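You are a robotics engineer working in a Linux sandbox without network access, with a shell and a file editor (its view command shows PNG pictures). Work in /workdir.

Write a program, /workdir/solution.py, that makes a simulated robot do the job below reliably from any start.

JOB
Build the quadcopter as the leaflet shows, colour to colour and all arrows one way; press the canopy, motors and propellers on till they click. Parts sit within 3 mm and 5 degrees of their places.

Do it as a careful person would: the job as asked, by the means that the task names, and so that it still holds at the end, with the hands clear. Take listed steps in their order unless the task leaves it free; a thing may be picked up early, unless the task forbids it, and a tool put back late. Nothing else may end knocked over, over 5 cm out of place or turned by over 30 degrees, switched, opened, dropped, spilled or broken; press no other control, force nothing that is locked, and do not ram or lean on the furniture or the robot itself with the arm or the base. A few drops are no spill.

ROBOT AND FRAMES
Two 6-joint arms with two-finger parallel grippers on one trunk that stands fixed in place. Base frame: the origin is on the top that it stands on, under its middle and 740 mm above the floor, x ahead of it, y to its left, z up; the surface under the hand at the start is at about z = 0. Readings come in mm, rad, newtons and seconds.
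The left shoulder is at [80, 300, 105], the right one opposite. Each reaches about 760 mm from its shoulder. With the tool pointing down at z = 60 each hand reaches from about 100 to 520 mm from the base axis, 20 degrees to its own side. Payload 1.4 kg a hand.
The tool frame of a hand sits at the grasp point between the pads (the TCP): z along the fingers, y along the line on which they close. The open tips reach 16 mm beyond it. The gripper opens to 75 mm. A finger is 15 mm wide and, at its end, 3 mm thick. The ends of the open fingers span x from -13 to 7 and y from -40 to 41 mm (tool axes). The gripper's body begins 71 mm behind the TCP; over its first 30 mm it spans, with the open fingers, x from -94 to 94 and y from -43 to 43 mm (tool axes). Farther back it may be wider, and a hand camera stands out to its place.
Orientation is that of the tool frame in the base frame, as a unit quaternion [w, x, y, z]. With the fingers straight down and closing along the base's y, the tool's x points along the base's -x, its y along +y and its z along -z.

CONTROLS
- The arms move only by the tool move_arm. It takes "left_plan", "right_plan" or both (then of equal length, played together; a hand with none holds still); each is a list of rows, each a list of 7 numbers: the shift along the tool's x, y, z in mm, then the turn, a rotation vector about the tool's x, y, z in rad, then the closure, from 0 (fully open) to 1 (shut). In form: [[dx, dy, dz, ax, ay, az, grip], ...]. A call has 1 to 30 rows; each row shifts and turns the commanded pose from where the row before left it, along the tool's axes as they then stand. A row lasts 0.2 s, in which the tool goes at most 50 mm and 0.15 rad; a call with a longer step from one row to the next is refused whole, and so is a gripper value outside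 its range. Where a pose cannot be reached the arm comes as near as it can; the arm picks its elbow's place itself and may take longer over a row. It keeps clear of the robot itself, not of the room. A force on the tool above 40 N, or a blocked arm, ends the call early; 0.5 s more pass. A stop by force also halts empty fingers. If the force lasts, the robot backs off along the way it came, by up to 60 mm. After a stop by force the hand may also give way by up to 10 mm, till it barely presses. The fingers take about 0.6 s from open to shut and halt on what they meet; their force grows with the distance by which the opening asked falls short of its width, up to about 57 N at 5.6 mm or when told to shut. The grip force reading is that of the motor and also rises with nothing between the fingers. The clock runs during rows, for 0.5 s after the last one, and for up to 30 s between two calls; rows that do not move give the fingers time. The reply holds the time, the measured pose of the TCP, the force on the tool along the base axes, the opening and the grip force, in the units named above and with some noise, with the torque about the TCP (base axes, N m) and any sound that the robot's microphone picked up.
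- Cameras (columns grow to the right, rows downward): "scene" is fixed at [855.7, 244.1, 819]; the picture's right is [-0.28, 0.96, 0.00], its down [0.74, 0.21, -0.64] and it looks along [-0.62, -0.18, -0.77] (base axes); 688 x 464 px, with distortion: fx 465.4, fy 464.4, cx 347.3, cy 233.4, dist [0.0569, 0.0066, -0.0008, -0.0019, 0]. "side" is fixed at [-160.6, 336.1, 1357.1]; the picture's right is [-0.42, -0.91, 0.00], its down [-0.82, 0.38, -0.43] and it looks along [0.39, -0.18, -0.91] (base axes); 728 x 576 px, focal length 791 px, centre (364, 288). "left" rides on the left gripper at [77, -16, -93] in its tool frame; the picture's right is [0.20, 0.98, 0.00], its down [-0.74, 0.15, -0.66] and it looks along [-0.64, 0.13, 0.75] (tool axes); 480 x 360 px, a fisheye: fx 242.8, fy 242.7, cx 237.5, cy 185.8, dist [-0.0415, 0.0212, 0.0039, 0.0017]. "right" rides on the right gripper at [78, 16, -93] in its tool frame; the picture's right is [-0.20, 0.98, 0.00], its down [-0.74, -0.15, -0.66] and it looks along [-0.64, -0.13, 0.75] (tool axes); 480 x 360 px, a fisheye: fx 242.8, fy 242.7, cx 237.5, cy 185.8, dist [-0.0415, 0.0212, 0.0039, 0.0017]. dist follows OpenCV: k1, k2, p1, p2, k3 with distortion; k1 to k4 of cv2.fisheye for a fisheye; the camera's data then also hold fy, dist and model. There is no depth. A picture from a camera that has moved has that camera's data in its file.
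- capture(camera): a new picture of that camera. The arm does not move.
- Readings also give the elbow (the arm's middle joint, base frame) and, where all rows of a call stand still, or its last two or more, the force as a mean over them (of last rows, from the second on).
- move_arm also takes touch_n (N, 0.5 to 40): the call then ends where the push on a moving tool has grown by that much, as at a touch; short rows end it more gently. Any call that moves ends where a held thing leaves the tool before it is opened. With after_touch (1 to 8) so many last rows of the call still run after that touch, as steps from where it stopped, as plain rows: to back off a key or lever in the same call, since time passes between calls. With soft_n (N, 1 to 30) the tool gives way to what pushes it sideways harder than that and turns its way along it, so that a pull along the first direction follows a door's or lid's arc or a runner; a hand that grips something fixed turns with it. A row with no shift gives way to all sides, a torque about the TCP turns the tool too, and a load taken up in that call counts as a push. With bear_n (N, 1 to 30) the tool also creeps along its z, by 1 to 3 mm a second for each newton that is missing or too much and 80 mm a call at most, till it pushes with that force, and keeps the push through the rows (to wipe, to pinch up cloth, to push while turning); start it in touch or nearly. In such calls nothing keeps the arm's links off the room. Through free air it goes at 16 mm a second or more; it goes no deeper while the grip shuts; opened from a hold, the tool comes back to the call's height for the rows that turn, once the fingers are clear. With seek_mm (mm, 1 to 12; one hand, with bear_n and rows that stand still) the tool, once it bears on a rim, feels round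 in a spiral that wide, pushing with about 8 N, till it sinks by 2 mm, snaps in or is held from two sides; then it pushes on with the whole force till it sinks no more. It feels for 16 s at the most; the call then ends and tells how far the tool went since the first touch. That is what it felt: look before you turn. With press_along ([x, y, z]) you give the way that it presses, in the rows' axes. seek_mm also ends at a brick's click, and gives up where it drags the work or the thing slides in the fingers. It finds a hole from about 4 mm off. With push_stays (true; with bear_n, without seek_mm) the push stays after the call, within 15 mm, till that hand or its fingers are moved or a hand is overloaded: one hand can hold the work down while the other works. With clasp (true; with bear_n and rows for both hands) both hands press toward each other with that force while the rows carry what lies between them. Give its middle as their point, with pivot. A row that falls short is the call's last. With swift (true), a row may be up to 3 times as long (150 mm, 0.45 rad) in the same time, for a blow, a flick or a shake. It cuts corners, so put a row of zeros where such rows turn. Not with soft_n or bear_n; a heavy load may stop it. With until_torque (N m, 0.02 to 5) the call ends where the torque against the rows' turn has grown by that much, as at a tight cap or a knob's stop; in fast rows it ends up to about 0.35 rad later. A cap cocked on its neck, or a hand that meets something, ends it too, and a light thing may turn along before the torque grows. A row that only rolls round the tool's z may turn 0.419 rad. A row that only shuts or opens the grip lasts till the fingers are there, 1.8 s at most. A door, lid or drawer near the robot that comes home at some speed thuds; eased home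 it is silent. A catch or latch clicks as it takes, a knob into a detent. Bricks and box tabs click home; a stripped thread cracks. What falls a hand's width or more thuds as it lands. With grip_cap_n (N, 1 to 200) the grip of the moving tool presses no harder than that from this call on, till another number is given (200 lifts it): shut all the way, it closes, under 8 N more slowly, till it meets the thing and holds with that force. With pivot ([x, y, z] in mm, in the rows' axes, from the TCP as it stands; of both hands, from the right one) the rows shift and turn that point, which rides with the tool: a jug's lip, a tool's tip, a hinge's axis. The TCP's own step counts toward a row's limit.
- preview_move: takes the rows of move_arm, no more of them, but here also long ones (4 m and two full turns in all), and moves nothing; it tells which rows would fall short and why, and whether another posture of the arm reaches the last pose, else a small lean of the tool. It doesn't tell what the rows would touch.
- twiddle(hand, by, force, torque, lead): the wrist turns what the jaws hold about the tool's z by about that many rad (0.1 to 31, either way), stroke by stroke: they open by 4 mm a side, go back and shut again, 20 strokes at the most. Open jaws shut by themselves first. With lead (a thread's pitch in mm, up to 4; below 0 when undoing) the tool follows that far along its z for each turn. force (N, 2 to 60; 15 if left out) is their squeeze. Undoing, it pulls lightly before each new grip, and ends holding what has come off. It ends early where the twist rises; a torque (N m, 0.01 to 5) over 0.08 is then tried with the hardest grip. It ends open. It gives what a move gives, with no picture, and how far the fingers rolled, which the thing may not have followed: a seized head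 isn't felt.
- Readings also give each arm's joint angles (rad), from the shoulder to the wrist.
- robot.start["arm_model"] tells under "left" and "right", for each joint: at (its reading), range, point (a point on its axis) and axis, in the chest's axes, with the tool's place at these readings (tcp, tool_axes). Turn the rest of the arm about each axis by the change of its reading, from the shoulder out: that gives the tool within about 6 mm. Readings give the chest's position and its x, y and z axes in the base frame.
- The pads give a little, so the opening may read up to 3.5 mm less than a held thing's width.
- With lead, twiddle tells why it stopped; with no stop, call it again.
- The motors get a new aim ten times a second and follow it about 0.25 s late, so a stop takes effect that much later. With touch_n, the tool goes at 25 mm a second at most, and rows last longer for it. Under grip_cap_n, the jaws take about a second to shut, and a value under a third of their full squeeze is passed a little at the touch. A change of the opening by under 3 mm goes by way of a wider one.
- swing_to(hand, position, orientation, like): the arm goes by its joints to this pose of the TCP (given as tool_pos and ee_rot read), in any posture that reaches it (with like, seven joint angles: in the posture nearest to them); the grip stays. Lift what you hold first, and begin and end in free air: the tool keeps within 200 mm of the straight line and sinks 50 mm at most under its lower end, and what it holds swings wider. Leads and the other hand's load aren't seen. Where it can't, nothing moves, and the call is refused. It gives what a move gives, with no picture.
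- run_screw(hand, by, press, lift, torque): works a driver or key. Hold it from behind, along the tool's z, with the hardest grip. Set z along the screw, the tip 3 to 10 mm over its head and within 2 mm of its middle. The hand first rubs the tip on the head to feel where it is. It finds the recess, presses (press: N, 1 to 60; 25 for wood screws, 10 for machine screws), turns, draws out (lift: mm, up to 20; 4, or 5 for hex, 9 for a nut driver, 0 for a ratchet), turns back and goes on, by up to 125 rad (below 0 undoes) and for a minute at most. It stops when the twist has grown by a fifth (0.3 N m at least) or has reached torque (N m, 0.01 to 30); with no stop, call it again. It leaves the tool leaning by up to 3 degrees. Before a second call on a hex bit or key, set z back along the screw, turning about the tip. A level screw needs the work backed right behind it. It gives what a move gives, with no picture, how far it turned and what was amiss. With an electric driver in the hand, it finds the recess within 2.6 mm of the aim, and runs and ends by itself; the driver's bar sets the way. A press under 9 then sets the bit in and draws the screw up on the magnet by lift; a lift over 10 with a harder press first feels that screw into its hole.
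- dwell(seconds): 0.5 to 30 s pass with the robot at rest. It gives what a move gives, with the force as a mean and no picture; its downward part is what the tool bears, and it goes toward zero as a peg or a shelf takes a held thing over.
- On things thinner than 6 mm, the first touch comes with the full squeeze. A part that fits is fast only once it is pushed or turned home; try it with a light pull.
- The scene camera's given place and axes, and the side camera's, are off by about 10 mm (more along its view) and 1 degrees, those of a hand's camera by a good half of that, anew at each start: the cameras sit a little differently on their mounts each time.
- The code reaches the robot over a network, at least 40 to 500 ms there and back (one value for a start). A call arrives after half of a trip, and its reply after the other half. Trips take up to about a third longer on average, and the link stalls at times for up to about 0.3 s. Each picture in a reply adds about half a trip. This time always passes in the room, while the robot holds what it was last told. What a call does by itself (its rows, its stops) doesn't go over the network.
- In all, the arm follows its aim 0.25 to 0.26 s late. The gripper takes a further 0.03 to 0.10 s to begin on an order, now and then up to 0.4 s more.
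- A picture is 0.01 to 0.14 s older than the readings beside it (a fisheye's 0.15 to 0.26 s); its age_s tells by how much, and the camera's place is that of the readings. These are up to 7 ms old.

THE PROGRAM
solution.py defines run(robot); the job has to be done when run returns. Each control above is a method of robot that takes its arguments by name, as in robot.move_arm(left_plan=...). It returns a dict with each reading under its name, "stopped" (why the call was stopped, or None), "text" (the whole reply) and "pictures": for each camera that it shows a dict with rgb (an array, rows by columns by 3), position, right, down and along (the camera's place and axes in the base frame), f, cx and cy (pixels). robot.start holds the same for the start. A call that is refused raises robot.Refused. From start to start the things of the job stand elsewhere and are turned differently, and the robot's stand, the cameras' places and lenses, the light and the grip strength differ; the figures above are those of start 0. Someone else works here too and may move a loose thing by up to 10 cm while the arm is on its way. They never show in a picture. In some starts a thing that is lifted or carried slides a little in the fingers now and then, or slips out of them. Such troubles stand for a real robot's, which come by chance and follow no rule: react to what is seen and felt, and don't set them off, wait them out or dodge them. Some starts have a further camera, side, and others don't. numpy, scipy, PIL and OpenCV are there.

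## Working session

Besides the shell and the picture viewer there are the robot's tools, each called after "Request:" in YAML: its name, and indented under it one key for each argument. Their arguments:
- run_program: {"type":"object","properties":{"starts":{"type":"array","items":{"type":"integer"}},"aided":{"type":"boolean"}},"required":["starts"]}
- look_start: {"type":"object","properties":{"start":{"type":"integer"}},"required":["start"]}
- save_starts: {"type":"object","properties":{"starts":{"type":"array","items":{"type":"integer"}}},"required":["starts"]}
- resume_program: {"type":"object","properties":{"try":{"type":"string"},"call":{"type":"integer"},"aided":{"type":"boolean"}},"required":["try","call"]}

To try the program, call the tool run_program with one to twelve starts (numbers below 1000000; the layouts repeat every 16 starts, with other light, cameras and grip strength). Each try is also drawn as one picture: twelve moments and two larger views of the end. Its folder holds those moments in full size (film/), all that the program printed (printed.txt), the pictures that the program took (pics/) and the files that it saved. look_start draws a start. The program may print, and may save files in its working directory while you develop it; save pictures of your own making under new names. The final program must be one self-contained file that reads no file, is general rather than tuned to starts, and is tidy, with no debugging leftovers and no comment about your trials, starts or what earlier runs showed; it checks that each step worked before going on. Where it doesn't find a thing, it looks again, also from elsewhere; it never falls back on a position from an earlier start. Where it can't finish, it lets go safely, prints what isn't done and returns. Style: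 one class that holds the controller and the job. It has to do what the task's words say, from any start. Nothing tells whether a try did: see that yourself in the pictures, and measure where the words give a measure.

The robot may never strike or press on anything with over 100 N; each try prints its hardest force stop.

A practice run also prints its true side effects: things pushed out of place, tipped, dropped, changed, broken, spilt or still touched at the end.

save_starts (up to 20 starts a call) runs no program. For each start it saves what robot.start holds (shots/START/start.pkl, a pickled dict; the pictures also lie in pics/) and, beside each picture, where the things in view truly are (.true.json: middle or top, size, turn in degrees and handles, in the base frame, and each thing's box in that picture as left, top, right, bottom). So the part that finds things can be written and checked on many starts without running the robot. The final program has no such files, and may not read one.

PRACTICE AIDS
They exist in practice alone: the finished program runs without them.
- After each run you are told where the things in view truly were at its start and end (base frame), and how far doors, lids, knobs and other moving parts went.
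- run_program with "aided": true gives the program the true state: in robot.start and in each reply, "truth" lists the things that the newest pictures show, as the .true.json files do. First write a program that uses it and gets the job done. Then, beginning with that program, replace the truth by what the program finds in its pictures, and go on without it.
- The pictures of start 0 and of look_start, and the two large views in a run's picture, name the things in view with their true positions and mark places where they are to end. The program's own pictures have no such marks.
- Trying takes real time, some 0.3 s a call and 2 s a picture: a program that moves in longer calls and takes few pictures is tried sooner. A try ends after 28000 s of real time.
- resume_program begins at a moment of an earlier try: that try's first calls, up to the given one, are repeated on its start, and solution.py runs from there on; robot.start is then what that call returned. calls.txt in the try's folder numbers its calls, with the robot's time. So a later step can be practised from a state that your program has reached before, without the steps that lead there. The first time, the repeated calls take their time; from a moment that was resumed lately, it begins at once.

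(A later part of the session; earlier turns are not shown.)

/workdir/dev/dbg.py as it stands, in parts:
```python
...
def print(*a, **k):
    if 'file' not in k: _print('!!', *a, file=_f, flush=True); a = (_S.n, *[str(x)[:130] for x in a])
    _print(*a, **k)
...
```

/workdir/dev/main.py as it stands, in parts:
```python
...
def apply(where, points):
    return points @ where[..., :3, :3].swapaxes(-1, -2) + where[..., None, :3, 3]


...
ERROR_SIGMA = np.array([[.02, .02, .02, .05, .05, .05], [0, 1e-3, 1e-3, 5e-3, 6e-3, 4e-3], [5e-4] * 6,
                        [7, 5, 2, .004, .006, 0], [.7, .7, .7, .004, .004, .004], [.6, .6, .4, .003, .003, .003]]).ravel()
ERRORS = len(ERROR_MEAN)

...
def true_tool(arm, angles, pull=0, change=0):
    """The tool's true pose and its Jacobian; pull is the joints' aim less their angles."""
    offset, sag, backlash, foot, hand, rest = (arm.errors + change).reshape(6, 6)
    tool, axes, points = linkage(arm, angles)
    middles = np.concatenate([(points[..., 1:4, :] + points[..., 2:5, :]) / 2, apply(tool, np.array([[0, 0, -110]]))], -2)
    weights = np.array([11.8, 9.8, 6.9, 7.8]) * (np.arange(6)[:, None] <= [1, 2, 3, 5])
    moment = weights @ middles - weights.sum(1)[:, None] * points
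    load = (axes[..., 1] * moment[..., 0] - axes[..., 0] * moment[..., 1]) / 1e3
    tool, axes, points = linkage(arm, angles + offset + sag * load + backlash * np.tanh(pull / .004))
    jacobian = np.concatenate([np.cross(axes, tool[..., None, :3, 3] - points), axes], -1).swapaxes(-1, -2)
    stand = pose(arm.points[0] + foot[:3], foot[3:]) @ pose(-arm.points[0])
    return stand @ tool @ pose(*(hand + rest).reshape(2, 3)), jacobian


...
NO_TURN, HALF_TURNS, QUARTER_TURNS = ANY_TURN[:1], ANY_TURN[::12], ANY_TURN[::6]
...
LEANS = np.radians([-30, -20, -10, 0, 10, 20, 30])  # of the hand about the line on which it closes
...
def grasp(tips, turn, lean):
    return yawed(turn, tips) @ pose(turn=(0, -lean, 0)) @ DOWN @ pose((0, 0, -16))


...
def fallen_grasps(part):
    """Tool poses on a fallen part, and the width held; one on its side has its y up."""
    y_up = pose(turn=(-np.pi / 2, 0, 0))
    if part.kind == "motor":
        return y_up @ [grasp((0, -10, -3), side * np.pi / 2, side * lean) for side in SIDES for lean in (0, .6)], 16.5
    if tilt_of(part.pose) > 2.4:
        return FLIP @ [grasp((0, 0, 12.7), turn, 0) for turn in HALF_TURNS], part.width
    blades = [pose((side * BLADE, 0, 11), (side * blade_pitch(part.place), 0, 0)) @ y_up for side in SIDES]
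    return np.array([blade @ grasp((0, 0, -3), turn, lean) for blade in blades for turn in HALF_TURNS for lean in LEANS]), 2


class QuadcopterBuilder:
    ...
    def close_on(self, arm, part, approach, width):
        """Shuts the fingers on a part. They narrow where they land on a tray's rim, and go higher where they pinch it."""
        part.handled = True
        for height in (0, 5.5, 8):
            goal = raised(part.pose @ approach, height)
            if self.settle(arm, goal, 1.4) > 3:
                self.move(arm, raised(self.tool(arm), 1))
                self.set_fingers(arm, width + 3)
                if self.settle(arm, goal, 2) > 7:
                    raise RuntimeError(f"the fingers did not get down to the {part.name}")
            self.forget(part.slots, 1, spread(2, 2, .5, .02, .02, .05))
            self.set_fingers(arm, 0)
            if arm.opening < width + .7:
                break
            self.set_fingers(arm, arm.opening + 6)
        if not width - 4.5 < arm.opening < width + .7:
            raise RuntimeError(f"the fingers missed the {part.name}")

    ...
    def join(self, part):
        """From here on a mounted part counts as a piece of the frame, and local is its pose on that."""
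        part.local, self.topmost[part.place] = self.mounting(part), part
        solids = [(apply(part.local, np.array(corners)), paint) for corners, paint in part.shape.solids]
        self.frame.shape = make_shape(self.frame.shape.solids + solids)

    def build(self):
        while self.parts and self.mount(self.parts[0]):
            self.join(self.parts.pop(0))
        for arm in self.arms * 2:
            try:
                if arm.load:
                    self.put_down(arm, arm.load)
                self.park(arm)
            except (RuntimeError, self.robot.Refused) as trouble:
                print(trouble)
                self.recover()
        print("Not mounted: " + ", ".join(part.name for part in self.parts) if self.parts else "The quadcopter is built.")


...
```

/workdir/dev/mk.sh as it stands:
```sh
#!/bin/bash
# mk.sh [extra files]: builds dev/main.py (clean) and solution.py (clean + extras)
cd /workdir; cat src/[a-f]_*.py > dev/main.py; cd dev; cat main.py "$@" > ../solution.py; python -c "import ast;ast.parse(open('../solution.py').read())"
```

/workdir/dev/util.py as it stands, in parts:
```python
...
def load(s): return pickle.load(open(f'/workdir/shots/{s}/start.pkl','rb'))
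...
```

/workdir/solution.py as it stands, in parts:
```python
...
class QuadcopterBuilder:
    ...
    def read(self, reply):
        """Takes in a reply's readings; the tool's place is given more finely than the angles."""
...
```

Request:
run_program:
  starts: [16,17,18,20,22,25,28,29]
  aided: true

```text
start 16: the program ran to its end; ended at 731 s after 433 calls; force stops 0; side effects: none; picture: runs/035_start16/film.png
truly, at the start (base frame, mm): quadcopter frame middle [394.0, 91.0, 22.0], turned 166.0 degrees; flight battery middle [252.0, 66.0, 9.0], turned 91.0 degrees; flight board middle [492.0, 355.0, 7.0], turned 68.0 degrees; canopy middle [141.0, -16.0, 22.0], turned -13.0 degrees; red motor middle [466.0, 214.0, 15.0], turned 61.0 degrees; green motor middle [416.0, -127.0, 19.0], turned -4.0 degrees; yellow motor middle [432.0, 422.0, 15.0], turned 72.0 degrees; blue motor middle [276.0, -209.0, 19.0], turned 109.0 degrees; red propeller middle [237.0, 132.0, 8.0], turned 30.0 degrees; green propeller middle [164.0, -171.0, 8.0], turned 48.0 degrees; yellow propeller middle [150.0, 191.0, 8.0], turned 172.0 degrees; blue propeller middle [420.0, -207.0, 12.0], turned -36.0 degrees; first quadcopter tray middle [282.0, 316.0, 6.0], turned -99.0 degrees; second quadcopter tray middle [339.0, -146.0, 6.0], turned -91.0 degrees; purple plug middle [536.0, 501.0, 7.0], turned 90.0 degrees; purple plug middle [536.0, 559.0, 7.0], turned 90.0 degrees
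truly, at the end (base frame, mm): quadcopter frame middle [394.0, 91.0, 22.0], turned 166.0 degrees; flight battery middle [394.0, 91.0, 25.0], turned 166.0 degrees; flight board middle [394.0, 91.0, 43.0], turned 166.0 degrees; canopy middle [441.0, 280.0, 22.0], turned -154.0 degrees; red motor middle [466.0, 214.0, 15.0], turned 61.0 degrees; green motor middle [416.0, -127.0, 19.0], turned -4.0 degrees; yellow motor middle [432.0, 422.0, 15.0], turned 72.0 degrees; blue motor middle [276.0, -209.0, 19.0], turned 109.0 degrees; red propeller middle [237.0, 132.0, 8.0], turned 30.0 degrees; green propeller middle [164.0, -171.0, 8.0], turned 48.0 degrees; yellow propeller middle [150.0, 191.0, 8.0], turned 172.0 degrees; blue propeller middle [420.0, -207.0, 12.0], turned -36.0 degrees; first quadcopter tray middle [282.0, 316.0, 6.0], turned -99.0 degrees; second quadcopter tray middle [339.0, -146.0, 6.0], turned -91.0 degrees; purple plug middle [536.0, 501.0, 7.0], turned 90.0 degrees; purple plug middle [536.0, 559.0, 7.0], turned 90.0 degrees
93 battery: LET FALL
152 board: LET FALL
208 canopy: LET FALL
433 Not mounted: canopy, red motor, green motor, yellow motor, blue motor, red propeller, green propeller, yellow propeller, blue prop

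start 17: the program ran to its end; ended at 1928 s after 1162 calls; force stops 0; side effects: none; picture: runs/035_start17/film.png
truly, at the start (base frame, mm): quadcopter frame middle [179.0, -16.0, 22.0], turned 83.0 degrees; flight battery middle [481.0, 243.0, 9.0], turned 62.0 degrees; flight board middle [330.0, 257.0, 15.0], turned -151.0 degrees; canopy middle [390.0, -255.0, 26.0], turned -90.0 degrees; red motor middle [330.0, 22.0, 15.0], turned 116.0 degrees; green motor middle [156.0, -143.0, 15.0], turned 125.0 degrees; yellow motor middle [394.0, 133.0, 19.0], turned 61.0 degrees; blue motor middle [262.0, -228.0, 19.0], turned -105.0 degrees; red propeller middle [339.0, -52.0, 8.0], turned 29.0 degrees; green propeller middle [486.0, -259.0, 8.0], turned 82.0 degrees; yellow propeller middle [394.0, 61.0, 8.0], turned 169.0 degrees; blue propeller middle [331.0, -361.0, 9.0], turned 45.0 degrees; second quadcopter tray middle [330.0, -255.0, 6.0], turned -90.0 degrees; first quadcopter tray middle [320.0, 200.0, 6.0], turned -89.0 degrees; purple plug middle [536.0, 401.0, 7.0], turned 90.0 degrees; purple plug middle [536.0, 459.0, 7.0], turned 90.0 degrees
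truly, at the end (base frame, mm): quadcopter frame middle [176.0, -17.0, 22.0], turned 84.0 degrees; flight battery middle [176.0, -16.0, 25.0], turned 83.0 degrees; flight board middle [176.0, -17.0, 43.0], turned 83.0 degrees; canopy middle [176.0, -17.0, 38.0], turned 84.0 degrees; red motor middle [231.0, -85.0, 31.0], turned -48.0 degrees; green motor middle [245.0, 38.0, 31.0], turned -139.0 degrees; yellow motor middle [108.0, -72.0, 31.0], turned -30.0 degrees; blue motor middle [122.0, 52.0, 31.0], turned -98.0 degrees; red propeller middle [231.0, -85.0, 47.0], turned 53.0 degrees; green propeller middle [245.0, 38.0, 47.0], turned 54.0 degrees; yellow propeller middle [108.0, -72.0, 47.0], turned 84.0 degrees; blue propeller middle [122.0, 52.0, 47.0], turned 83.0 degrees; second quadcopter tray middle [330.0, -250.0, 6.0], turned -90.0 degrees; first quadcopter tray middle [320.0, 200.0, 6.0], turned -89.0 degrees; purple plug middle [536.0, 401.0, 7.0], turned 90.0 degrees; purple plug middle [536.0, 459.0, 7.0], turned 90.0 degrees
94 battery: LET FALL
116 battery: the battery is not where it was last seen
130 put down battery
190 board: LET FALL
250 canopy: LET FALL
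311 red motor: LET FALL
331 put down red motor
360 put down red motor
415 green motor: LET FALL
436 put down green motor
467 put down green motor
493 put down green motor
525 put down green motor
580 yellow motor: LET FALL
601 put down yellow motor
632 put down yellow motor
692 blue motor: LET FALL
713 put down blue motor
769 red propeller: LET FALL
833 green propeller: LET FALL
859 put down green propeller
933 yellow propeller: LET FALL
957 put down yellow propeller
987 put down yellow propeller
1020 put down yellow propeller
1099 blue propeller: LET FALL
1135 attempt 1 blue propeller
1162 The quadcopter is built.

start 18: the program ran to its end; ended at 1973 s after 1116 calls; force stops 0; side effects: none; picture: runs/035_start18/film.png
truly, at the start (base frame, mm): quadcopter frame middle [364.0, -42.0, 22.0], turned -94.0 degrees; flight battery middle [366.0, 151.0, 13.0], turned 91.0 degrees; flight board middle [298.0, 167.0, 14.0], turned 11.0 degrees; canopy middle [315.0, -285.0, 26.0], turned 92.0 degrees; red motor middle [477.0, 76.0, 15.0], turned -179.0 degrees; green motor middle [482.0, -210.0, 15.0], turned -161.0 degrees; yellow motor middle [170.0, -177.0, 15.0], turned 40.0 degrees; blue motor middle [213.0, 19.0, 15.0], turned 130.0 degrees; red propeller middle [342.0, 328.0, 8.0], turned -97.0 degrees; green propeller middle [150.0, -5.0, 8.0], turned -26.0 degrees; yellow propeller middle [426.0, 298.0, 9.0], turned -143.0 degrees; blue propeller middle [415.0, -166.0, 12.0], turned -28.0 degrees; second quadcopter tray middle [326.0, -246.0, 6.0], turned -88.0 degrees; first quadcopter tray middle [330.0, 195.0, 6.0], turned -90.0 degrees; yellow plug middle [538.0, 517.0, 7.0], turned 90.0 degrees; purple lead middle [648.0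, 430.0, 3.0]
truly, at the end (base frame, mm): quadcopter frame middle [363.0, -43.0, 22.0], turned -94.0 degrees; flight battery middle [363.0, -43.0, 25.0], turned 86.0 degrees; flight board middle [363.0, -43.0, 43.0], turned -94.0 degrees; canopy middle [363.0, -43.0, 38.0], turned -94.0 degrees; red motor middle [306.0, 23.0, 31.0], turned -73.0 degrees; green motor middle [297.0, -100.0, 31.0], turned 66.0 degrees; yellow motor middle [430.0, 15.0, 31.0], turned 134.0 degrees; blue motor middle [421.0, -109.0, 31.0], turned 113.0 degrees; red propeller middle [306.0, 23.0, 47.0], turned 131.0 degrees; green propeller middle [297.0, -100.0, 47.0], turned 41.0 degrees; yellow propeller middle [430.0, 15.0, 47.0], turned 26.0 degrees; blue propeller middle [421.0, -109.0, 47.0], turned 86.0 degrees; second quadcopter tray middle [324.0, -243.0, 6.0], turned -89.0 degrees; first quadcopter tray middle [330.0, 196.0, 6.0], turned -90.0 degrees; yellow plug middle [538.0, 517.0, 7.0], turned 90.0 degrees; wiring chart middle [286.0, 720.0, 133.0], turned 90.0 degrees
94 battery: LET FALL
157 board: LET FALL
217 canopy: LET FALL
242 put down canopy
306 red motor: LET FALL
336 put down red motor
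354 red motor: the red motor is not where it was last seen
404 green motor: LET FALL
424 put down green motor
453 put down green motor
508 yellow motor: LET FALL
529 put down yellow motor
588 blue motor: LET FALL
608 put down blue motor
636 put down blue motor
662 put down blue motor
689 put down blue motor
717 put down blue motor
780 red propeller: LET FALL
823 red propeller: the red propeller is not in the hand
894 green propeller: LET FALL
914 put down green propeller
988 yellow propeller: LET FALL
1061 blue propeller: LET FALL
1116 The quadcopter is built.

start 20: the program ran to its end; ended at 2721 s after 1668 calls; force stops 0; side effects: none; picture: runs/035_start20/film.png
truly, at the start (base frame, mm): quadcopter frame middle [312.0, -16.0, 22.0], turned -77.0 degrees; flight battery middle [507.0, 237.0, 9.0], turned -77.0 degrees; flight board middle [360.0, 167.0, 14.0], turned 78.0 degrees; canopy middle [390.0, -255.0, 26.0], turned -90.0 degrees; red motor middle [177.0, -99.0, 15.0], turned 19.0 degrees; green motor middle [423.0, -180.0, 19.0], turned -176.0 degrees; yellow motor middle [190.0, 178.0, 15.0], turned 27.0 degrees; blue motor middle [194.0, 51.0, 15.0], turned -76.0 degrees; red propeller middle [435.0, -16.0, 8.0], turned -95.0 degrees; green propeller middle [213.0, -362.0, 8.0], turned -55.0 degrees; yellow propeller middle [257.0, 323.0, 8.0], turned 7.0 degrees; blue propeller middle [465.0, -172.0, 8.0], turned -82.0 degrees; second quadcopter tray middle [330.0, -255.0, 6.0], turned -90.0 degrees; first quadcopter tray middle [330.0, 195.0, 6.0], turned -90.0 degrees; purple plug middle [536.0, 401.0, 7.0], turned 90.0 degrees; purple plug middle [536.0, 459.0, 7.0], turned 90.0 degrees
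truly, at the end (base frame, mm): quadcopter frame middle [313.0, -13.0, 22.0], turned -78.0 degrees; flight battery middle [313.0, -13.0, 25.0], turned -78.0 degrees; flight board middle [313.0, -13.0, 43.0], turned -78.0 degrees; canopy middle [313.0, -13.0, 38.0], turned -78.0 degrees; red motor middle [240.0, 35.0, 31.0], turned 33.0 degrees; green motor middle [265.0, -86.0, 31.0], turned 176.0 degrees; yellow motor middle [362.0, 60.0, 31.0], turned -73.0 degrees; blue motor middle [387.0, -61.0, 31.0], turned 99.0 degrees; red propeller middle [240.0, 35.0, 47.0], turned 60.0 degrees; green propeller middle [265.0, -86.0, 47.0], turned -153.0 degrees; yellow propeller middle [362.0, 60.0, 47.0], turned 71.0 degrees; blue propeller middle [387.0, -61.0, 47.0], turned -77.0 degrees; second quadcopter tray middle [331.0, -254.0, 6.0], turned -90.0 degrees; first quadcopter tray middle [330.0, 195.0, 6.0], turned -90.0 degrees; purple plug middle [536.0, 401.0, 7.0], turned 90.0 degrees; purple plug middle [536.0, 459.0, 7.0], turned 90.0 degrees
107 battery: LET FALL
167 board: LET FALL
225 canopy: LET FALL
281 red motor: LET FALL
302 put down red motor
332 put down red motor
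356 red motor: the red motor is not where it was last seen
375 put down red motor
412 put down red motor
436 red motor: the red motor is not where it was last seen
450 put down red motor
505 green motor: LET FALL
525 put down green motor
548 green motor: the green motor is not where it was last seen
563 put down green motor
623 yellow motor: LET FALL
643 put down yellow motor
671 put down yellow motor
698 put down yellow motor
729 put down yellow motor
758 put down yellow motor
818 blue motor: LET FALL
838 put down blue motor
866 put down blue motor
923 red propeller: LET FALL
943 put down red propeller
970 put down red propeller
999 put down red propeller
1027 put down red propeller
1052 red propeller: the red propeller is not where it was last seen
1066 put down red propeller
1098 put down red propeller
1139 attempt 1 red propeller
1187 green propeller: LET FALL
1222 put down green propeller
1298 yellow propeller: LET FALL
1321 put down yellow propeller
1402 blue propeller: LET FALL
1422 put down blue propeller
1456 put down blue propeller
1666 heard blue propeller popsnappopsnapsnap
1668 The quadcopter is built.

start 22: the program ran to its end; ended at 785 s after 443 calls; force stops 0; side effects: none; picture: runs/035_start22/film.png
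truly, at the start (base frame, mm): quadcopter frame middle [398.0, 134.0, 22.0], turned 177.0 degrees; flight battery middle [362.0, 260.0, 9.0], turned 158.0 degrees; flight board middle [368.0, 484.0, 17.0], turned 117.0 degrees; canopy middle [390.0, -55.0, 26.0], turned -90.0 degrees; red motor middle [271.0, 109.0, 15.0], turned 138.0 degrees; green motor middle [375.0, 20.0, 19.0], turned 35.0 degrees; yellow motor middle [207.0, 382.0, 15.0], turned -167.0 degrees; blue motor middle [197.0, 126.0, 15.0], turned 128.0 degrees; red propeller middle [471.0, 444.0, 8.0], turned -40.0 degrees; green propeller middle [137.0, -101.0, 8.0], turned 157.0 degrees; yellow propeller middle [84.0, 428.0, 8.0], turned 123.0 degrees; blue propeller middle [452.0, 10.0, 9.0], turned 8.0 degrees; first quadcopter tray middle [330.0, 395.0, 6.0], turned -90.0 degrees; quadcopter leaflet middle [636.0, 235.0, 133.0], turned -85.0 degrees; second quadcopter tray middle [330.0, -55.0, 6.0], turned -90.0 degrees; purple plug middle [536.0, 601.0, 7.0], turned 90.0 degrees
truly, at the end (base frame, mm): quadcopter frame middle [398.0, 133.0, 22.0], turned 177.0 degrees; flight battery middle [397.0, 134.0, 25.0], turned -3.0 degrees; flight board middle [397.0, 133.0, 43.0], turned 177.0 degrees; canopy middle [295.0, 201.0, 22.0], turned 153.0 degrees; red motor middle [271.0, 109.0, 15.0], turned 138.0 degrees; green motor middle [375.0, 20.0, 19.0], turned 35.0 degrees; yellow motor middle [207.0, 382.0, 15.0], turned -167.0 degrees; blue motor middle [197.0, 126.0, 15.0], turned 128.0 degrees; red propeller middle [471.0, 444.0, 8.0], turned -40.0 degrees; green propeller middle [137.0, -101.0, 8.0], turned 157.0 degrees; yellow propeller middle [84.0, 428.0, 8.0], turned 123.0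 degrees; blue propeller middle [452.0, 10.0, 9.0], turned 8.0 degrees; first quadcopter tray middle [330.0, 395.0, 6.0], turned -90.0 degrees; second quadcopter tray middle [330.0, -55.0, 6.0], turned -90.0 degrees; quadcopter leaflet middle [636.0, 235.0, 133.0], turned -85.0 degrees; purple plug middle [536.0, 601.0, 7.0], turned 90.0 degrees
94 battery: LET FALL
156 board: LET FALL
218 canopy: LET FALL
443 Not mounted: canopy, red motor, green motor, yellow motor, blue motor, red propeller, green propeller, yellow propeller, blue prop

start 25: the program ran to its end; ended at 1630 s after 960 calls; force stops 0; side effects: none; picture: runs/035_start25/film.png
truly, at the start (base frame, mm): quadcopter frame middle [281.0, 81.0, 22.0], turned 14.0 degrees; flight battery middle [329.0, 288.0, 13.0], turned 176.0 degrees; flight board middle [170.0, 338.0, 7.0], turned 152.0 degrees; canopy middle [436.0, 111.0, 22.0], turned 134.0 degrees; red motor middle [273.0, 415.0, 15.0], turned 127.0 degrees; green motor middle [428.0, 9.0, 15.0], turned 125.0 degrees; yellow motor middle [178.0, 229.0, 15.0], turned 104.0 degrees; blue motor middle [165.0, -63.0, 15.0], turned 153.0 degrees; red propeller middle [269.0, 284.0, 12.0], turned -101.0 degrees; green propeller middle [426.0, -235.0, 12.0], turned -156.0 degrees; yellow propeller middle [566.0, 318.0, 8.0], turned 99.0 degrees; blue propeller middle [278.0, -275.0, 8.0], turned 15.0 degrees; first quadcopter tray middle [330.0, 295.0, 6.0], turned -90.0 degrees; second quadcopter tray middle [330.0, -155.0, 6.0], turned -90.0 degrees; purple plug middle [536.0, 501.0, 7.0], turned 90.0 degrees; purple plug middle [536.0, 559.0, 7.0], turned 90.0 degrees
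truly, at the end (base frame, mm): quadcopter frame middle [279.0, 81.0, 22.0], turned 14.0 degrees; flight battery middle [279.0, 81.0, 25.0], turned -167.0 degrees; flight board middle [279.0, 81.0, 43.0], turned 13.0 degrees; canopy middle [279.0, 81.0, 38.0], turned 14.0 degrees; red motor middle [233.0, 6.0, 31.0], turned 78.0 degrees; green motor middle [354.0, 35.0, 31.0], turned 4.0 degrees; yellow motor middle [204.0, 127.0, 31.0], turned -98.0 degrees; blue motor middle [324.0, 156.0, 31.0], turned 156.0 degrees; red propeller middle [233.0, 6.0, 47.0], turned 118.0 degrees; green propeller middle [354.0, 35.0, 47.0], turned -136.0 degrees; yellow propeller middle [204.0, 127.0, 47.0], turned -47.0 degrees; blue propeller middle [324.0, 156.0, 47.0], turned 149.0 degrees; first quadcopter tray middle [330.0, 295.0, 6.0], turned -90.0 degrees; second quadcopter tray middle [338.0, -160.0, 6.0], turned -95.0 degrees; purple plug middle [536.0, 501.0, 7.0], turned 90.0 degrees; purple plug middle [536.0, 559.0, 7.0], turned 90.0 degrees
93 battery: LET FALL
181 board: LET FALL
239 canopy: LET FALL
296 red motor: LET FALL
322 put down red motor
379 green motor: LET FALL
403 put down green motor
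432 put down green motor
489 yellow motor: LET FALL
510 put down yellow motor
527 yellow motor: the yellow motor is not where it was last seen
574 blue motor: LET FALL
595 put down blue motor
650 red propeller: LET FALL
716 green propeller: LET FALL
790 yellow propeller: LET FALL
871 blue propeller: LET FALL
895 put down blue propeller
960 The quadcopter is built.

start 28: the program ran to its end; ended at 951 s after 503 calls; force stops 0; side effects: none; picture: runs/035_start28/film.png
truly, at the start (base frame, mm): quadcopter frame middle [344.0, 50.0, 22.0], turned 77.0 degrees; flight battery middle [187.0, 57.0, 9.0], turned 166.0 degrees; flight board middle [442.0, 388.0, 18.0], turned 90.0 degrees; canopy middle [386.0, -189.0, 26.0], turned 171.0 degrees; red motor middle [472.0, 81.0, 15.0], turned -21.0 degrees; green motor middle [249.0, -312.0, 15.0], turned 119.0 degrees; yellow motor middle [421.0, 180.0, 15.0], turned -131.0 degrees; blue motor middle [474.0, -35.0, 15.0], turned 110.0 degrees; red propeller middle [307.0, 223.0, 12.0], turned -45.0 degrees; green propeller middle [158.0, -150.0, 8.0], turned -79.0 degrees; yellow propeller middle [211.0, 248.0, 8.0], turned -78.0 degrees; blue propeller middle [274.0, -196.0, 12.0], turned -153.0 degrees; first quadcopter tray middle [340.0, 311.0, 6.0], turned -86.0 degrees; second quadcopter tray middle [330.0, -155.0, 6.0], turned -90.0 degrees; purple plug middle [536.0, 501.0, 7.0], turned 90.0 degrees; purple plug middle [536.0, 559.0, 7.0], turned 90.0 degrees
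truly, at the end (base frame, mm): quadcopter frame middle [344.0, 51.0, 22.0], turned 78.0 degrees; flight battery middle [344.0, 51.0, 25.0], turned -103.0 degrees; flight board middle [344.0, 51.0, 43.0], turned 77.0 degrees; canopy middle [261.0, -218.0, 39.0], turned 73.0 degrees; red motor middle [472.0, 81.0, 15.0], turned -21.0 degrees; green motor middle [249.0, -312.0, 15.0], turned 119.0 degrees; yellow motor middle [421.0, 180.0, 15.0], turned -131.0 degrees; blue motor middle [474.0, -35.0, 15.0], turned 110.0 degrees; red propeller middle [303.0, 223.0, 12.0], turned -8.0 degrees; green propeller middle [158.0, -150.0, 8.0], turned -79.0 degrees; yellow propeller middle [211.0, 248.0, 8.0], turned -78.0 degrees; blue propeller middle [272.0, -193.0, 13.0], turned -166.0 degrees; first quadcopter tray middle [340.0, 311.0, 6.0], turned -86.0 degrees; second quadcopter tray middle [330.0, -155.0, 6.0], turned -90.0 degrees; purple plug middle [536.0, 501.0, 7.0], turned 90.0 degrees; purple plug middle [536.0, 559.0, 7.0], turned 90.0 degrees
94 battery: LET FALL
112 battery: the battery is not where it was last seen
218 board: LET FALL
278 canopy: LET FALL
503 Not mounted: canopy, red motor, green motor, yellow motor, blue motor, red propeller, green propeller, yellow propeller, blue prop

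start 29: the program ran to its end; ended at 2064 s after 1328 calls; force stops 0; side effects: none; picture: runs/035_start29/film.png
truly, at the start (base frame, mm): quadcopter frame middle [354.0, -24.0, 22.0], turned -94.0 degrees; flight battery middle [169.0, 285.0, 9.0], turned 95.0 degrees; flight board middle [339.0, 120.0, 17.0], turned -2.0 degrees; canopy middle [400.0, -224.0, 26.0], turned -7.0 degrees; red motor middle [210.0, 189.0, 15.0], turned -151.0 degrees; green motor middle [402.0, -132.0, 15.0], turned 96.0 degrees; yellow motor middle [311.0, 382.0, 15.0], turned -79.0 degrees; blue motor middle [243.0, -211.0, 19.0], turned 8.0 degrees; red propeller middle [148.0, 7.0, 8.0], turned 47.0 degrees; green propeller middle [209.0, -128.0, 8.0], turned -79.0 degrees; yellow propeller middle [519.0, 247.0, 8.0], turned -18.0 degrees; blue propeller middle [121.0, -116.0, 8.0], turned 71.0 degrees; second quadcopter tray middle [330.0, -255.0, 6.0], turned -90.0 degrees; first quadcopter tray middle [330.0, 195.0, 6.0], turned -90.0 degrees; purple plug middle [536.0, 401.0, 7.0], turned 90.0 degrees; quadcopter leaflet middle [574.0, -150.0, 133.0], turned -87.0 degrees
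truly, at the end (base frame, mm): quadcopter frame middle [358.0, -21.0, 22.0], turned -93.0 degrees; flight battery middle [357.0, -21.0, 25.0], turned 87.0 degrees; flight board middle [357.0, -20.0, 43.0], turned -93.0 degrees; canopy middle [358.0, -21.0, 38.0], turned -93.0 degrees; red motor middle [299.0, 45.0, 31.0], turned 166.0 degrees; green motor middle [292.0, -79.0, 31.0], turned -62.0 degrees; yellow motor middle [423.0, 38.0, 31.0], turned -39.0 degrees; blue motor middle [416.0, -86.0, 31.0], turned -107.0 degrees; red propeller middle [299.0, 45.0, 47.0], turned 52.0 degrees; green propeller middle [292.0, -79.0, 47.0], turned -137.0 degrees; yellow propeller middle [423.0, 38.0, 47.0], turned 102.0 degrees; blue propeller middle [416.0, -86.0, 47.0], turned -93.0 degrees; second quadcopter tray middle [330.0, -255.0, 6.0], turned -90.0 degrees; first quadcopter tray middle [329.0, 200.0, 6.0], turned -92.0 degrees; purple plug middle [536.0, 401.0, 7.0], turned 90.0 degrees; purple plug middle [536.0, 459.0, 7.0], turned 90.0 degrees
93 battery: LET FALL
153 board: LET FALL
214 canopy: LET FALL
274 red motor: LET FALL
294 put down red motor
327 put down red motor
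385 green motor: LET FALL
405 put down green motor
452 yellow motor: the yellow motor is not where it was last seen
470 yellow motor: LET FALL
493 put down yellow motor
526 put down yellow motor
552 yellow motor: the frame is not where it was last seen
599 blue motor: LET FALL
620 put down blue motor
648 put down blue motor
704 red propeller: LET FALL
771 green propeller: LET FALL
828 put down green propeller
866 green propeller: the green propeller is not in the hand
887 green propeller: the green propeller is not where it was last seen
905 put down green propeller
1041 heard green propeller popsnapsnap
1060 yellow propeller: LET FALL
1094 yellow propeller: the yellow propeller is not in the hand
1122 yellow propeller: the fingers did not get down to the yellow propeller
1137 put down yellow propeller
1232 blue propeller: LET FALL
1261 put down blue propeller
1328 The quadcopter is built.
```

```bash
cd /workdir; grep -h -i -E "left the|slip|leaves|lost" runs/0[23]*/printed.txt | sed 's/^[0-9]* //' | sort | uniq -c | sort -rn | head -20; grep -l -i -E "left the|slip" runs/0[23]*/printed.txt | tr '\n' ' '; ls -d runs/0[23]* | wc -l; python - <<'E'
import pickle
for r in ('16','22','28'):
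    st,log=pickle.load(open(f'/workdir/runs/035_start{r}/log.pkl','rb'))
    last=None
    for i,(k,kw,rep) in enumerate(log):
        for t in rep.get('truth') or []:
            if t['name']=='canopy' and k=='capture': last=(i+1,t)
    print(r,last)
E
```

```text
      2 yellow propeller: stopped in row 7 (left hand): the held thing left the tool; the commanded pose is now the measured one
      1 yellow propeller: stopped in row 8 (right hand): the held thing left the tool; the commanded pose is now the measured one
      1 yellow propeller: stopped in row 4 (left hand): the held thing left the tool; the commanded pose is now the measured one
      1 yellow propeller: stopped in row 1 (left hand): the held thing left the tool; the commanded pose is now the measured one
runs/024_start23/printed.txt runs/026_start38/printed.txt runs/026_start54/printed.txt runs/027_start23/printed.txt runs/034_start86/printed.txt 95
16 (431, {'name': 'canopy', 'centre': [441.0, 280.0, 22.0], 'size': [55.0, 74.0, 44.0], 'yaw': -154.0, 'tilt': 177, 'foot_top_z': [-2.0, 45.0]})
22 (441, {'name': 'canopy', 'centre': [295.0, 201.0, 22.0], 'size': [55.0, 74.0, 44.0], 'yaw': 153.0, 'tilt': 177, 'foot_top_z': [-2.0, 45.0]})
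28 (501, {'name': 'canopy', 'centre': [261.0, -218.0, 39.0], 'size': [55.0, 74.0, 44.0], 'yaw': 73.0, 'tilt': 55, 'foot_top_z': [4.0, 75.0]})
```

View /workdir/runs/035_start22/film.png

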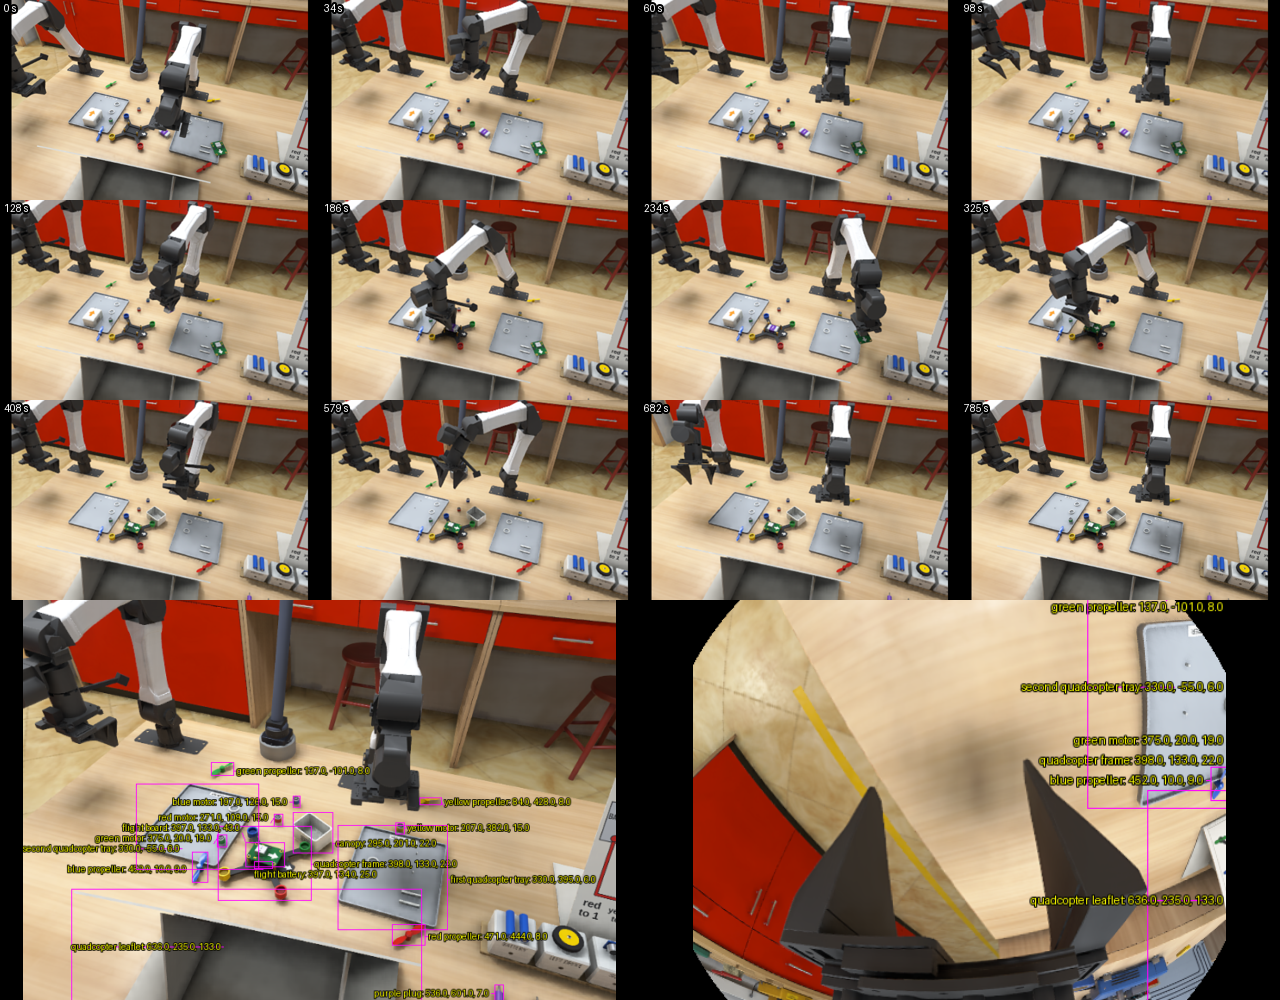

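```bash
cd /workdir/dev; ./mk.sh; awk 'length>120{print FILENAME": "FNR": "length}' ../src/*.py; python - <<'E'
import ast,re,collections
s=open('/workdir/solution.py').read(); t=ast.parse(s)
words=collections.Counter(re.findall(r'[A-Za-z_]\w*',s))
names=set()
for n in ast.walk(t):
    if isinstance(n,(ast.FunctionDef,ast.ClassDef)): names.add(n.name)
    if isinstance(n,ast.Name) and isinstance(n.ctx,ast.Store): names.add(n.id)
    if isinstance(n,ast.Attribute) and isinstance(n.ctx,ast.Store): names.add(n.attr)
    if isinstance(n,ast.alias): names.add(n.asname or n.name)
    if isinstance(n,ast.arg): names.add(n.arg)
print([n for n in names if words[n]<2])
for f in ast.walk(t):
    if isinstance(f,ast.FunctionDef):
        st={n.id for n in ast.walk(f) if isinstance(n,ast.Name) and isinstance(n.ctx,ast.Store)}|{a.arg for a in f.args.args}
        ld={n.id for n in ast.walk(f) if isinstance(n,ast.Name) and isinstance(n.ctx,ast.Load)}
        if st-ld-{'_'}: print(f.name,st-ld-{'_'})
E
grep -n -E "put down|PICK|left the" ../runs/035_start20/dbg.txt | sed -n 1,40p | cut -c1-170
```

```text
../src/d_arm.py: 11: 122
../src/d_arm.py: 45: 122
../src/e_job.py: 85: 124
../src/f_move.py: 291: 122
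../src/f_move.py: 524: 122
['__init__', 'run']
tool {'self'}
find_camera {'self'}
track_load {'self'}
aim_at_rest {'self'}
learn_friction {'self'}
aloft {'self'}
drawn_in {'self'}
station {'self'}
49:== PICK battery left [515.2 232.8   1.2] tilt 0.0 lean 10 10 q [0.1 0.8 1.1 1.2 1.6 0.3] (0.2s)
72:== PICK battery left [272.2 272.6   5.5] tilt 9.1 lean 0 0 q [ 0.1 -0.   2.2  1.   1.7  0.7] (0.2s)
109:== PICK board left [369.1 166.    6.2] tilt 3.9 lean 10 10 q [0.3 0.3 1.8 1.1 1.7 1.7] (0.3s)
130:== PICK board left [262.2 230.2   8.6] tilt 0.9 lean 10 10 q [ 0.3 -0.1  2.3  0.9  1.7  0.8] (0.4s)
165:== PICK canopy right [ 395.2 -255.9    3.8] tilt 0.8 lean 10 10 q [0.1 0.3 1.8 0.9 1.6 0.1] (0.3s)
186:== PICK canopy right [ 283.2 -272.1    4.1] tilt 0.9 lean 0 0 q [0.1 0.1 2.1 1.  1.6 0.2] (0.3s)
222:== PICK red motor right [184.  -98.9  -1.6] tilt 0.1 lean 0 0 q [1.  0.1 2.1 1.  1.6 0.1] (0.4s)
243:== PICK red motor right [ 277.4 -248.3   11.2] tilt 89.3 lean 90 90 q [ 0.2  0.1  2.1  0.9  1.6 -0. ] (0.2s)
254:!! put down red motor
269:== PICK red motor left [137.4  46.    9.5] tilt 89.0 lean 90 90 q [1.2 0.2 2.  1.  1.6 0.1] (0.2s)
280:!! put down red motor
294:== PICK red motor right [152.2 123.8   9.9] tilt 91.3 lean 56 56 q [ 1.2  0.6  1.5  1.   1.  -1.4] (0.2s)
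306:== PICK red motor left [180.9 106.9   8.9] tilt 89.4 lean 90 90 q [0.9 0.1 2.2 1.  1.6 0.4] (0.3s)
317:!! put down red motor
335:== PICK red motor left [133.  -43.5  10. ] tilt 90.0 lean 90 90 q [1.3 0.5 1.6 1.1 1.6 0.2] (0.2s)
347:!! put down red motor
361:== PICK red motor right [144.7  18.1  10.5] tilt 90.0 lean 56 56 q [ 1.1  0.2  2.   0.9  1.  -1.5] (0.1s)
369:== PICK red motor right [174.1   0.5   9.1] tilt 89.2 lean 56 56 q [1.4 0.4 1.8 1.2 2.1 2. ] (0.2s)
379:!! put down red motor
389:== PICK red motor right [ 203.8 -110.    -0.4] tilt 0.1 lean 0 0 q [0.9 0.1 2.1 1.  1.6 0.1] (0.3s)
421:== PICK green motor right [ 429.4 -181.7    2.6] tilt 0.2 lean 0 0 q [ 0.4  0.6  1.5  1.1  1.6 -1.1] (0.4s)
443:== PICK green motor right [ 340.4 -244.8   10.8] tilt 89.8 lean 90 90 q [ 0.3  0.3  1.9  1.   1.6 -0.5] (0.2s)
453:!! put down green motor
466:== PICK green motor left [158.3   9.5   9.5] tilt 90.3 lean 56 56 q [ 1.   0.3  2.   1.   1.  -1.7] (0.1s)
475:== PICK green motor left [187.3  26.    9.3] tilt 89.4 lean 56 56 q [1.4 0.3 1.9 1.2 2.1 1.9] (0.1s)
485:!! put down green motor
497:== PICK green motor right [180.7 101.8  -0.9] tilt 0.3 lean 0 0 q [1.2 0.8 1.1 1.3 1.6 0.4] (0.3s)
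532:== PICK yellow motor left [199.1 177.7  -1.4] tilt 0.3 lean 0 0 q [ 0.7 -0.1  2.3  1.   1.6  0.1] (0.2s)
553:== PICK yellow motor left [307.  267.2  11.2] tilt 89.2 lean 90 90 q [ 0.1  0.2  2.   1.   1.6 -0. ] (0.1s)
563:!! put down yellow motor
577:== PICK yellow motor right [144.5  46.5  10.8] tilt 88.8 lean 90 90 q [1.3 0.5 1.6 1.1 1.6 0.2] (0.2s)
587:!! put down yellow motor
600:== PICK yellow motor right [157.  -86.5  10.6] tilt 90.2 lean 90 90 q [1.  0.1 2.1 0.9 1.6 0.5] (0.1s)
611:!! put down yellow motor
627:== PICK yellow motor left [144.9  55.5  10.3] tilt 90.0 lean 90 90 q [1.2 0.2 2.1 1.  1.6 0.1] (0.2s)
638:!! put down yellow motor
653:== PICK yellow motor right [146.1  17.9   9.7] tilt 90.0 lean 56 56 q [ 1.1  0.2  2.   0.9  1.  -1.5] (0.2s)
663:!! put down yellow motor
675:== PICK yellow motor left [ 198.7 -100.    -0.2] tilt 0.1 lean 0 0 q [1.1 0.8 1.1 1.3 1.6 0.8] (0.3s)
710:== PICK blue motor right [202.1  50.5  -1.3] tilt 0.3 lean 0 0 q [1.2 0.6 1.4 1.2 1.6 0. ] (0.4s)
```

```bash
cd /workdir/dev; cat ed.py; python - <<'E'
from ed import *
rep('''                        [7, 5, 2, .004, .006, 0], [.7, .7, .7, .004, .004, .004], [.6, .6, .4, .003, .003, .003]]).ravel()''',
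'''                        [7, 5, 2, .004, .006, 0], [.7, .7, .7, .004, .004, .004],
                        [.6, .6, .4, .003, .003, .003]]).ravel()''')
rep('''    middles = np.concatenate([(points[..., 1:4, :] + points[..., 2:5, :]) / 2, apply(tool, np.array([[0, 0, -110]]))], -2)
''','''    gripper = apply(tool, np.array([[0, 0, -110]]))
    middles = np.concatenate([(points[..., 1:4, :] + points[..., 2:5, :]) / 2, gripper], -2)
''')
rep('''    return np.array([blade @ grasp((0, 0, -3), turn, lean) for blade in blades for turn in HALF_TURNS for lean in LEANS]), 2''',
'''    return np.array([blade @ grasp((0, 0, -3), *angles) for blade, *angles in product(blades, HALF_TURNS, LEANS)]), 2''')
rep('''"""Shuts the fingers on a part. They narrow where they land on a tray's rim, and go higher where they pinch it."""''',
'''"""Shuts the fingers on a part. They narrow if they land on a tray's rim, and go higher if they pinch it."""''')
rep('''        print("Not mounted: " + ", ".join(part.name for part in self.parts) if self.parts else "The quadcopter is built.")''',
'''        missing = ", ".join(part.name for part in self.parts)
        print(f"Not mounted: {missing}" if missing else "The quadcopter is built.")''')
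E
./mk.sh; awk 'length>120{print FILENAME": "FNR": "length}' ../src/*.py; export OMP_NUM_THREADS=1; timeout 500 python mock.py 3 2>&1 | tail -5; ./mk.sh dbg.py; cp main.py main036.py; df -h /workdir | tail -1
```

```text
import glob
def rep(a,b,n=1):
    fs=[f for f in glob.glob('/workdir/src/*.py') if a in open(f).read()]; assert len(fs)==1,(fs,a)
    s=open(fs[0]).read(); assert n==0 or s.count(a)==n,(s.count(a),a); open(fs[0],'w').write(s.replace(a,b))
def fn(name,new):
    """replace a function or method by name"""
    import re
    for f in glob.glob('/workdir/src/*.py'):
        s=open(f).read(); m=re.search(r'^( *)def '+name+r'\(',s,re.M)
        if m:
            ind=len(m.group(1)); e=re.compile(r'\n\n+(?= {0,%d}\S)|\n*\Z'%ind).search(s,m.end())
            open(f,'w').write(s[:m.start()]+new.strip('\n')+s[e.start():] if new else s[:m.start()]+s[e.end():]); return
    assert 0,name
3 10s 395 cca:l20 bmo:l10 ypr:l20 [The quadcopter is built.] {'mast': (17, 'bmot'), 'leaf': (-7, 't')}
/dev/vda        252G   12G   70G  14% /
```

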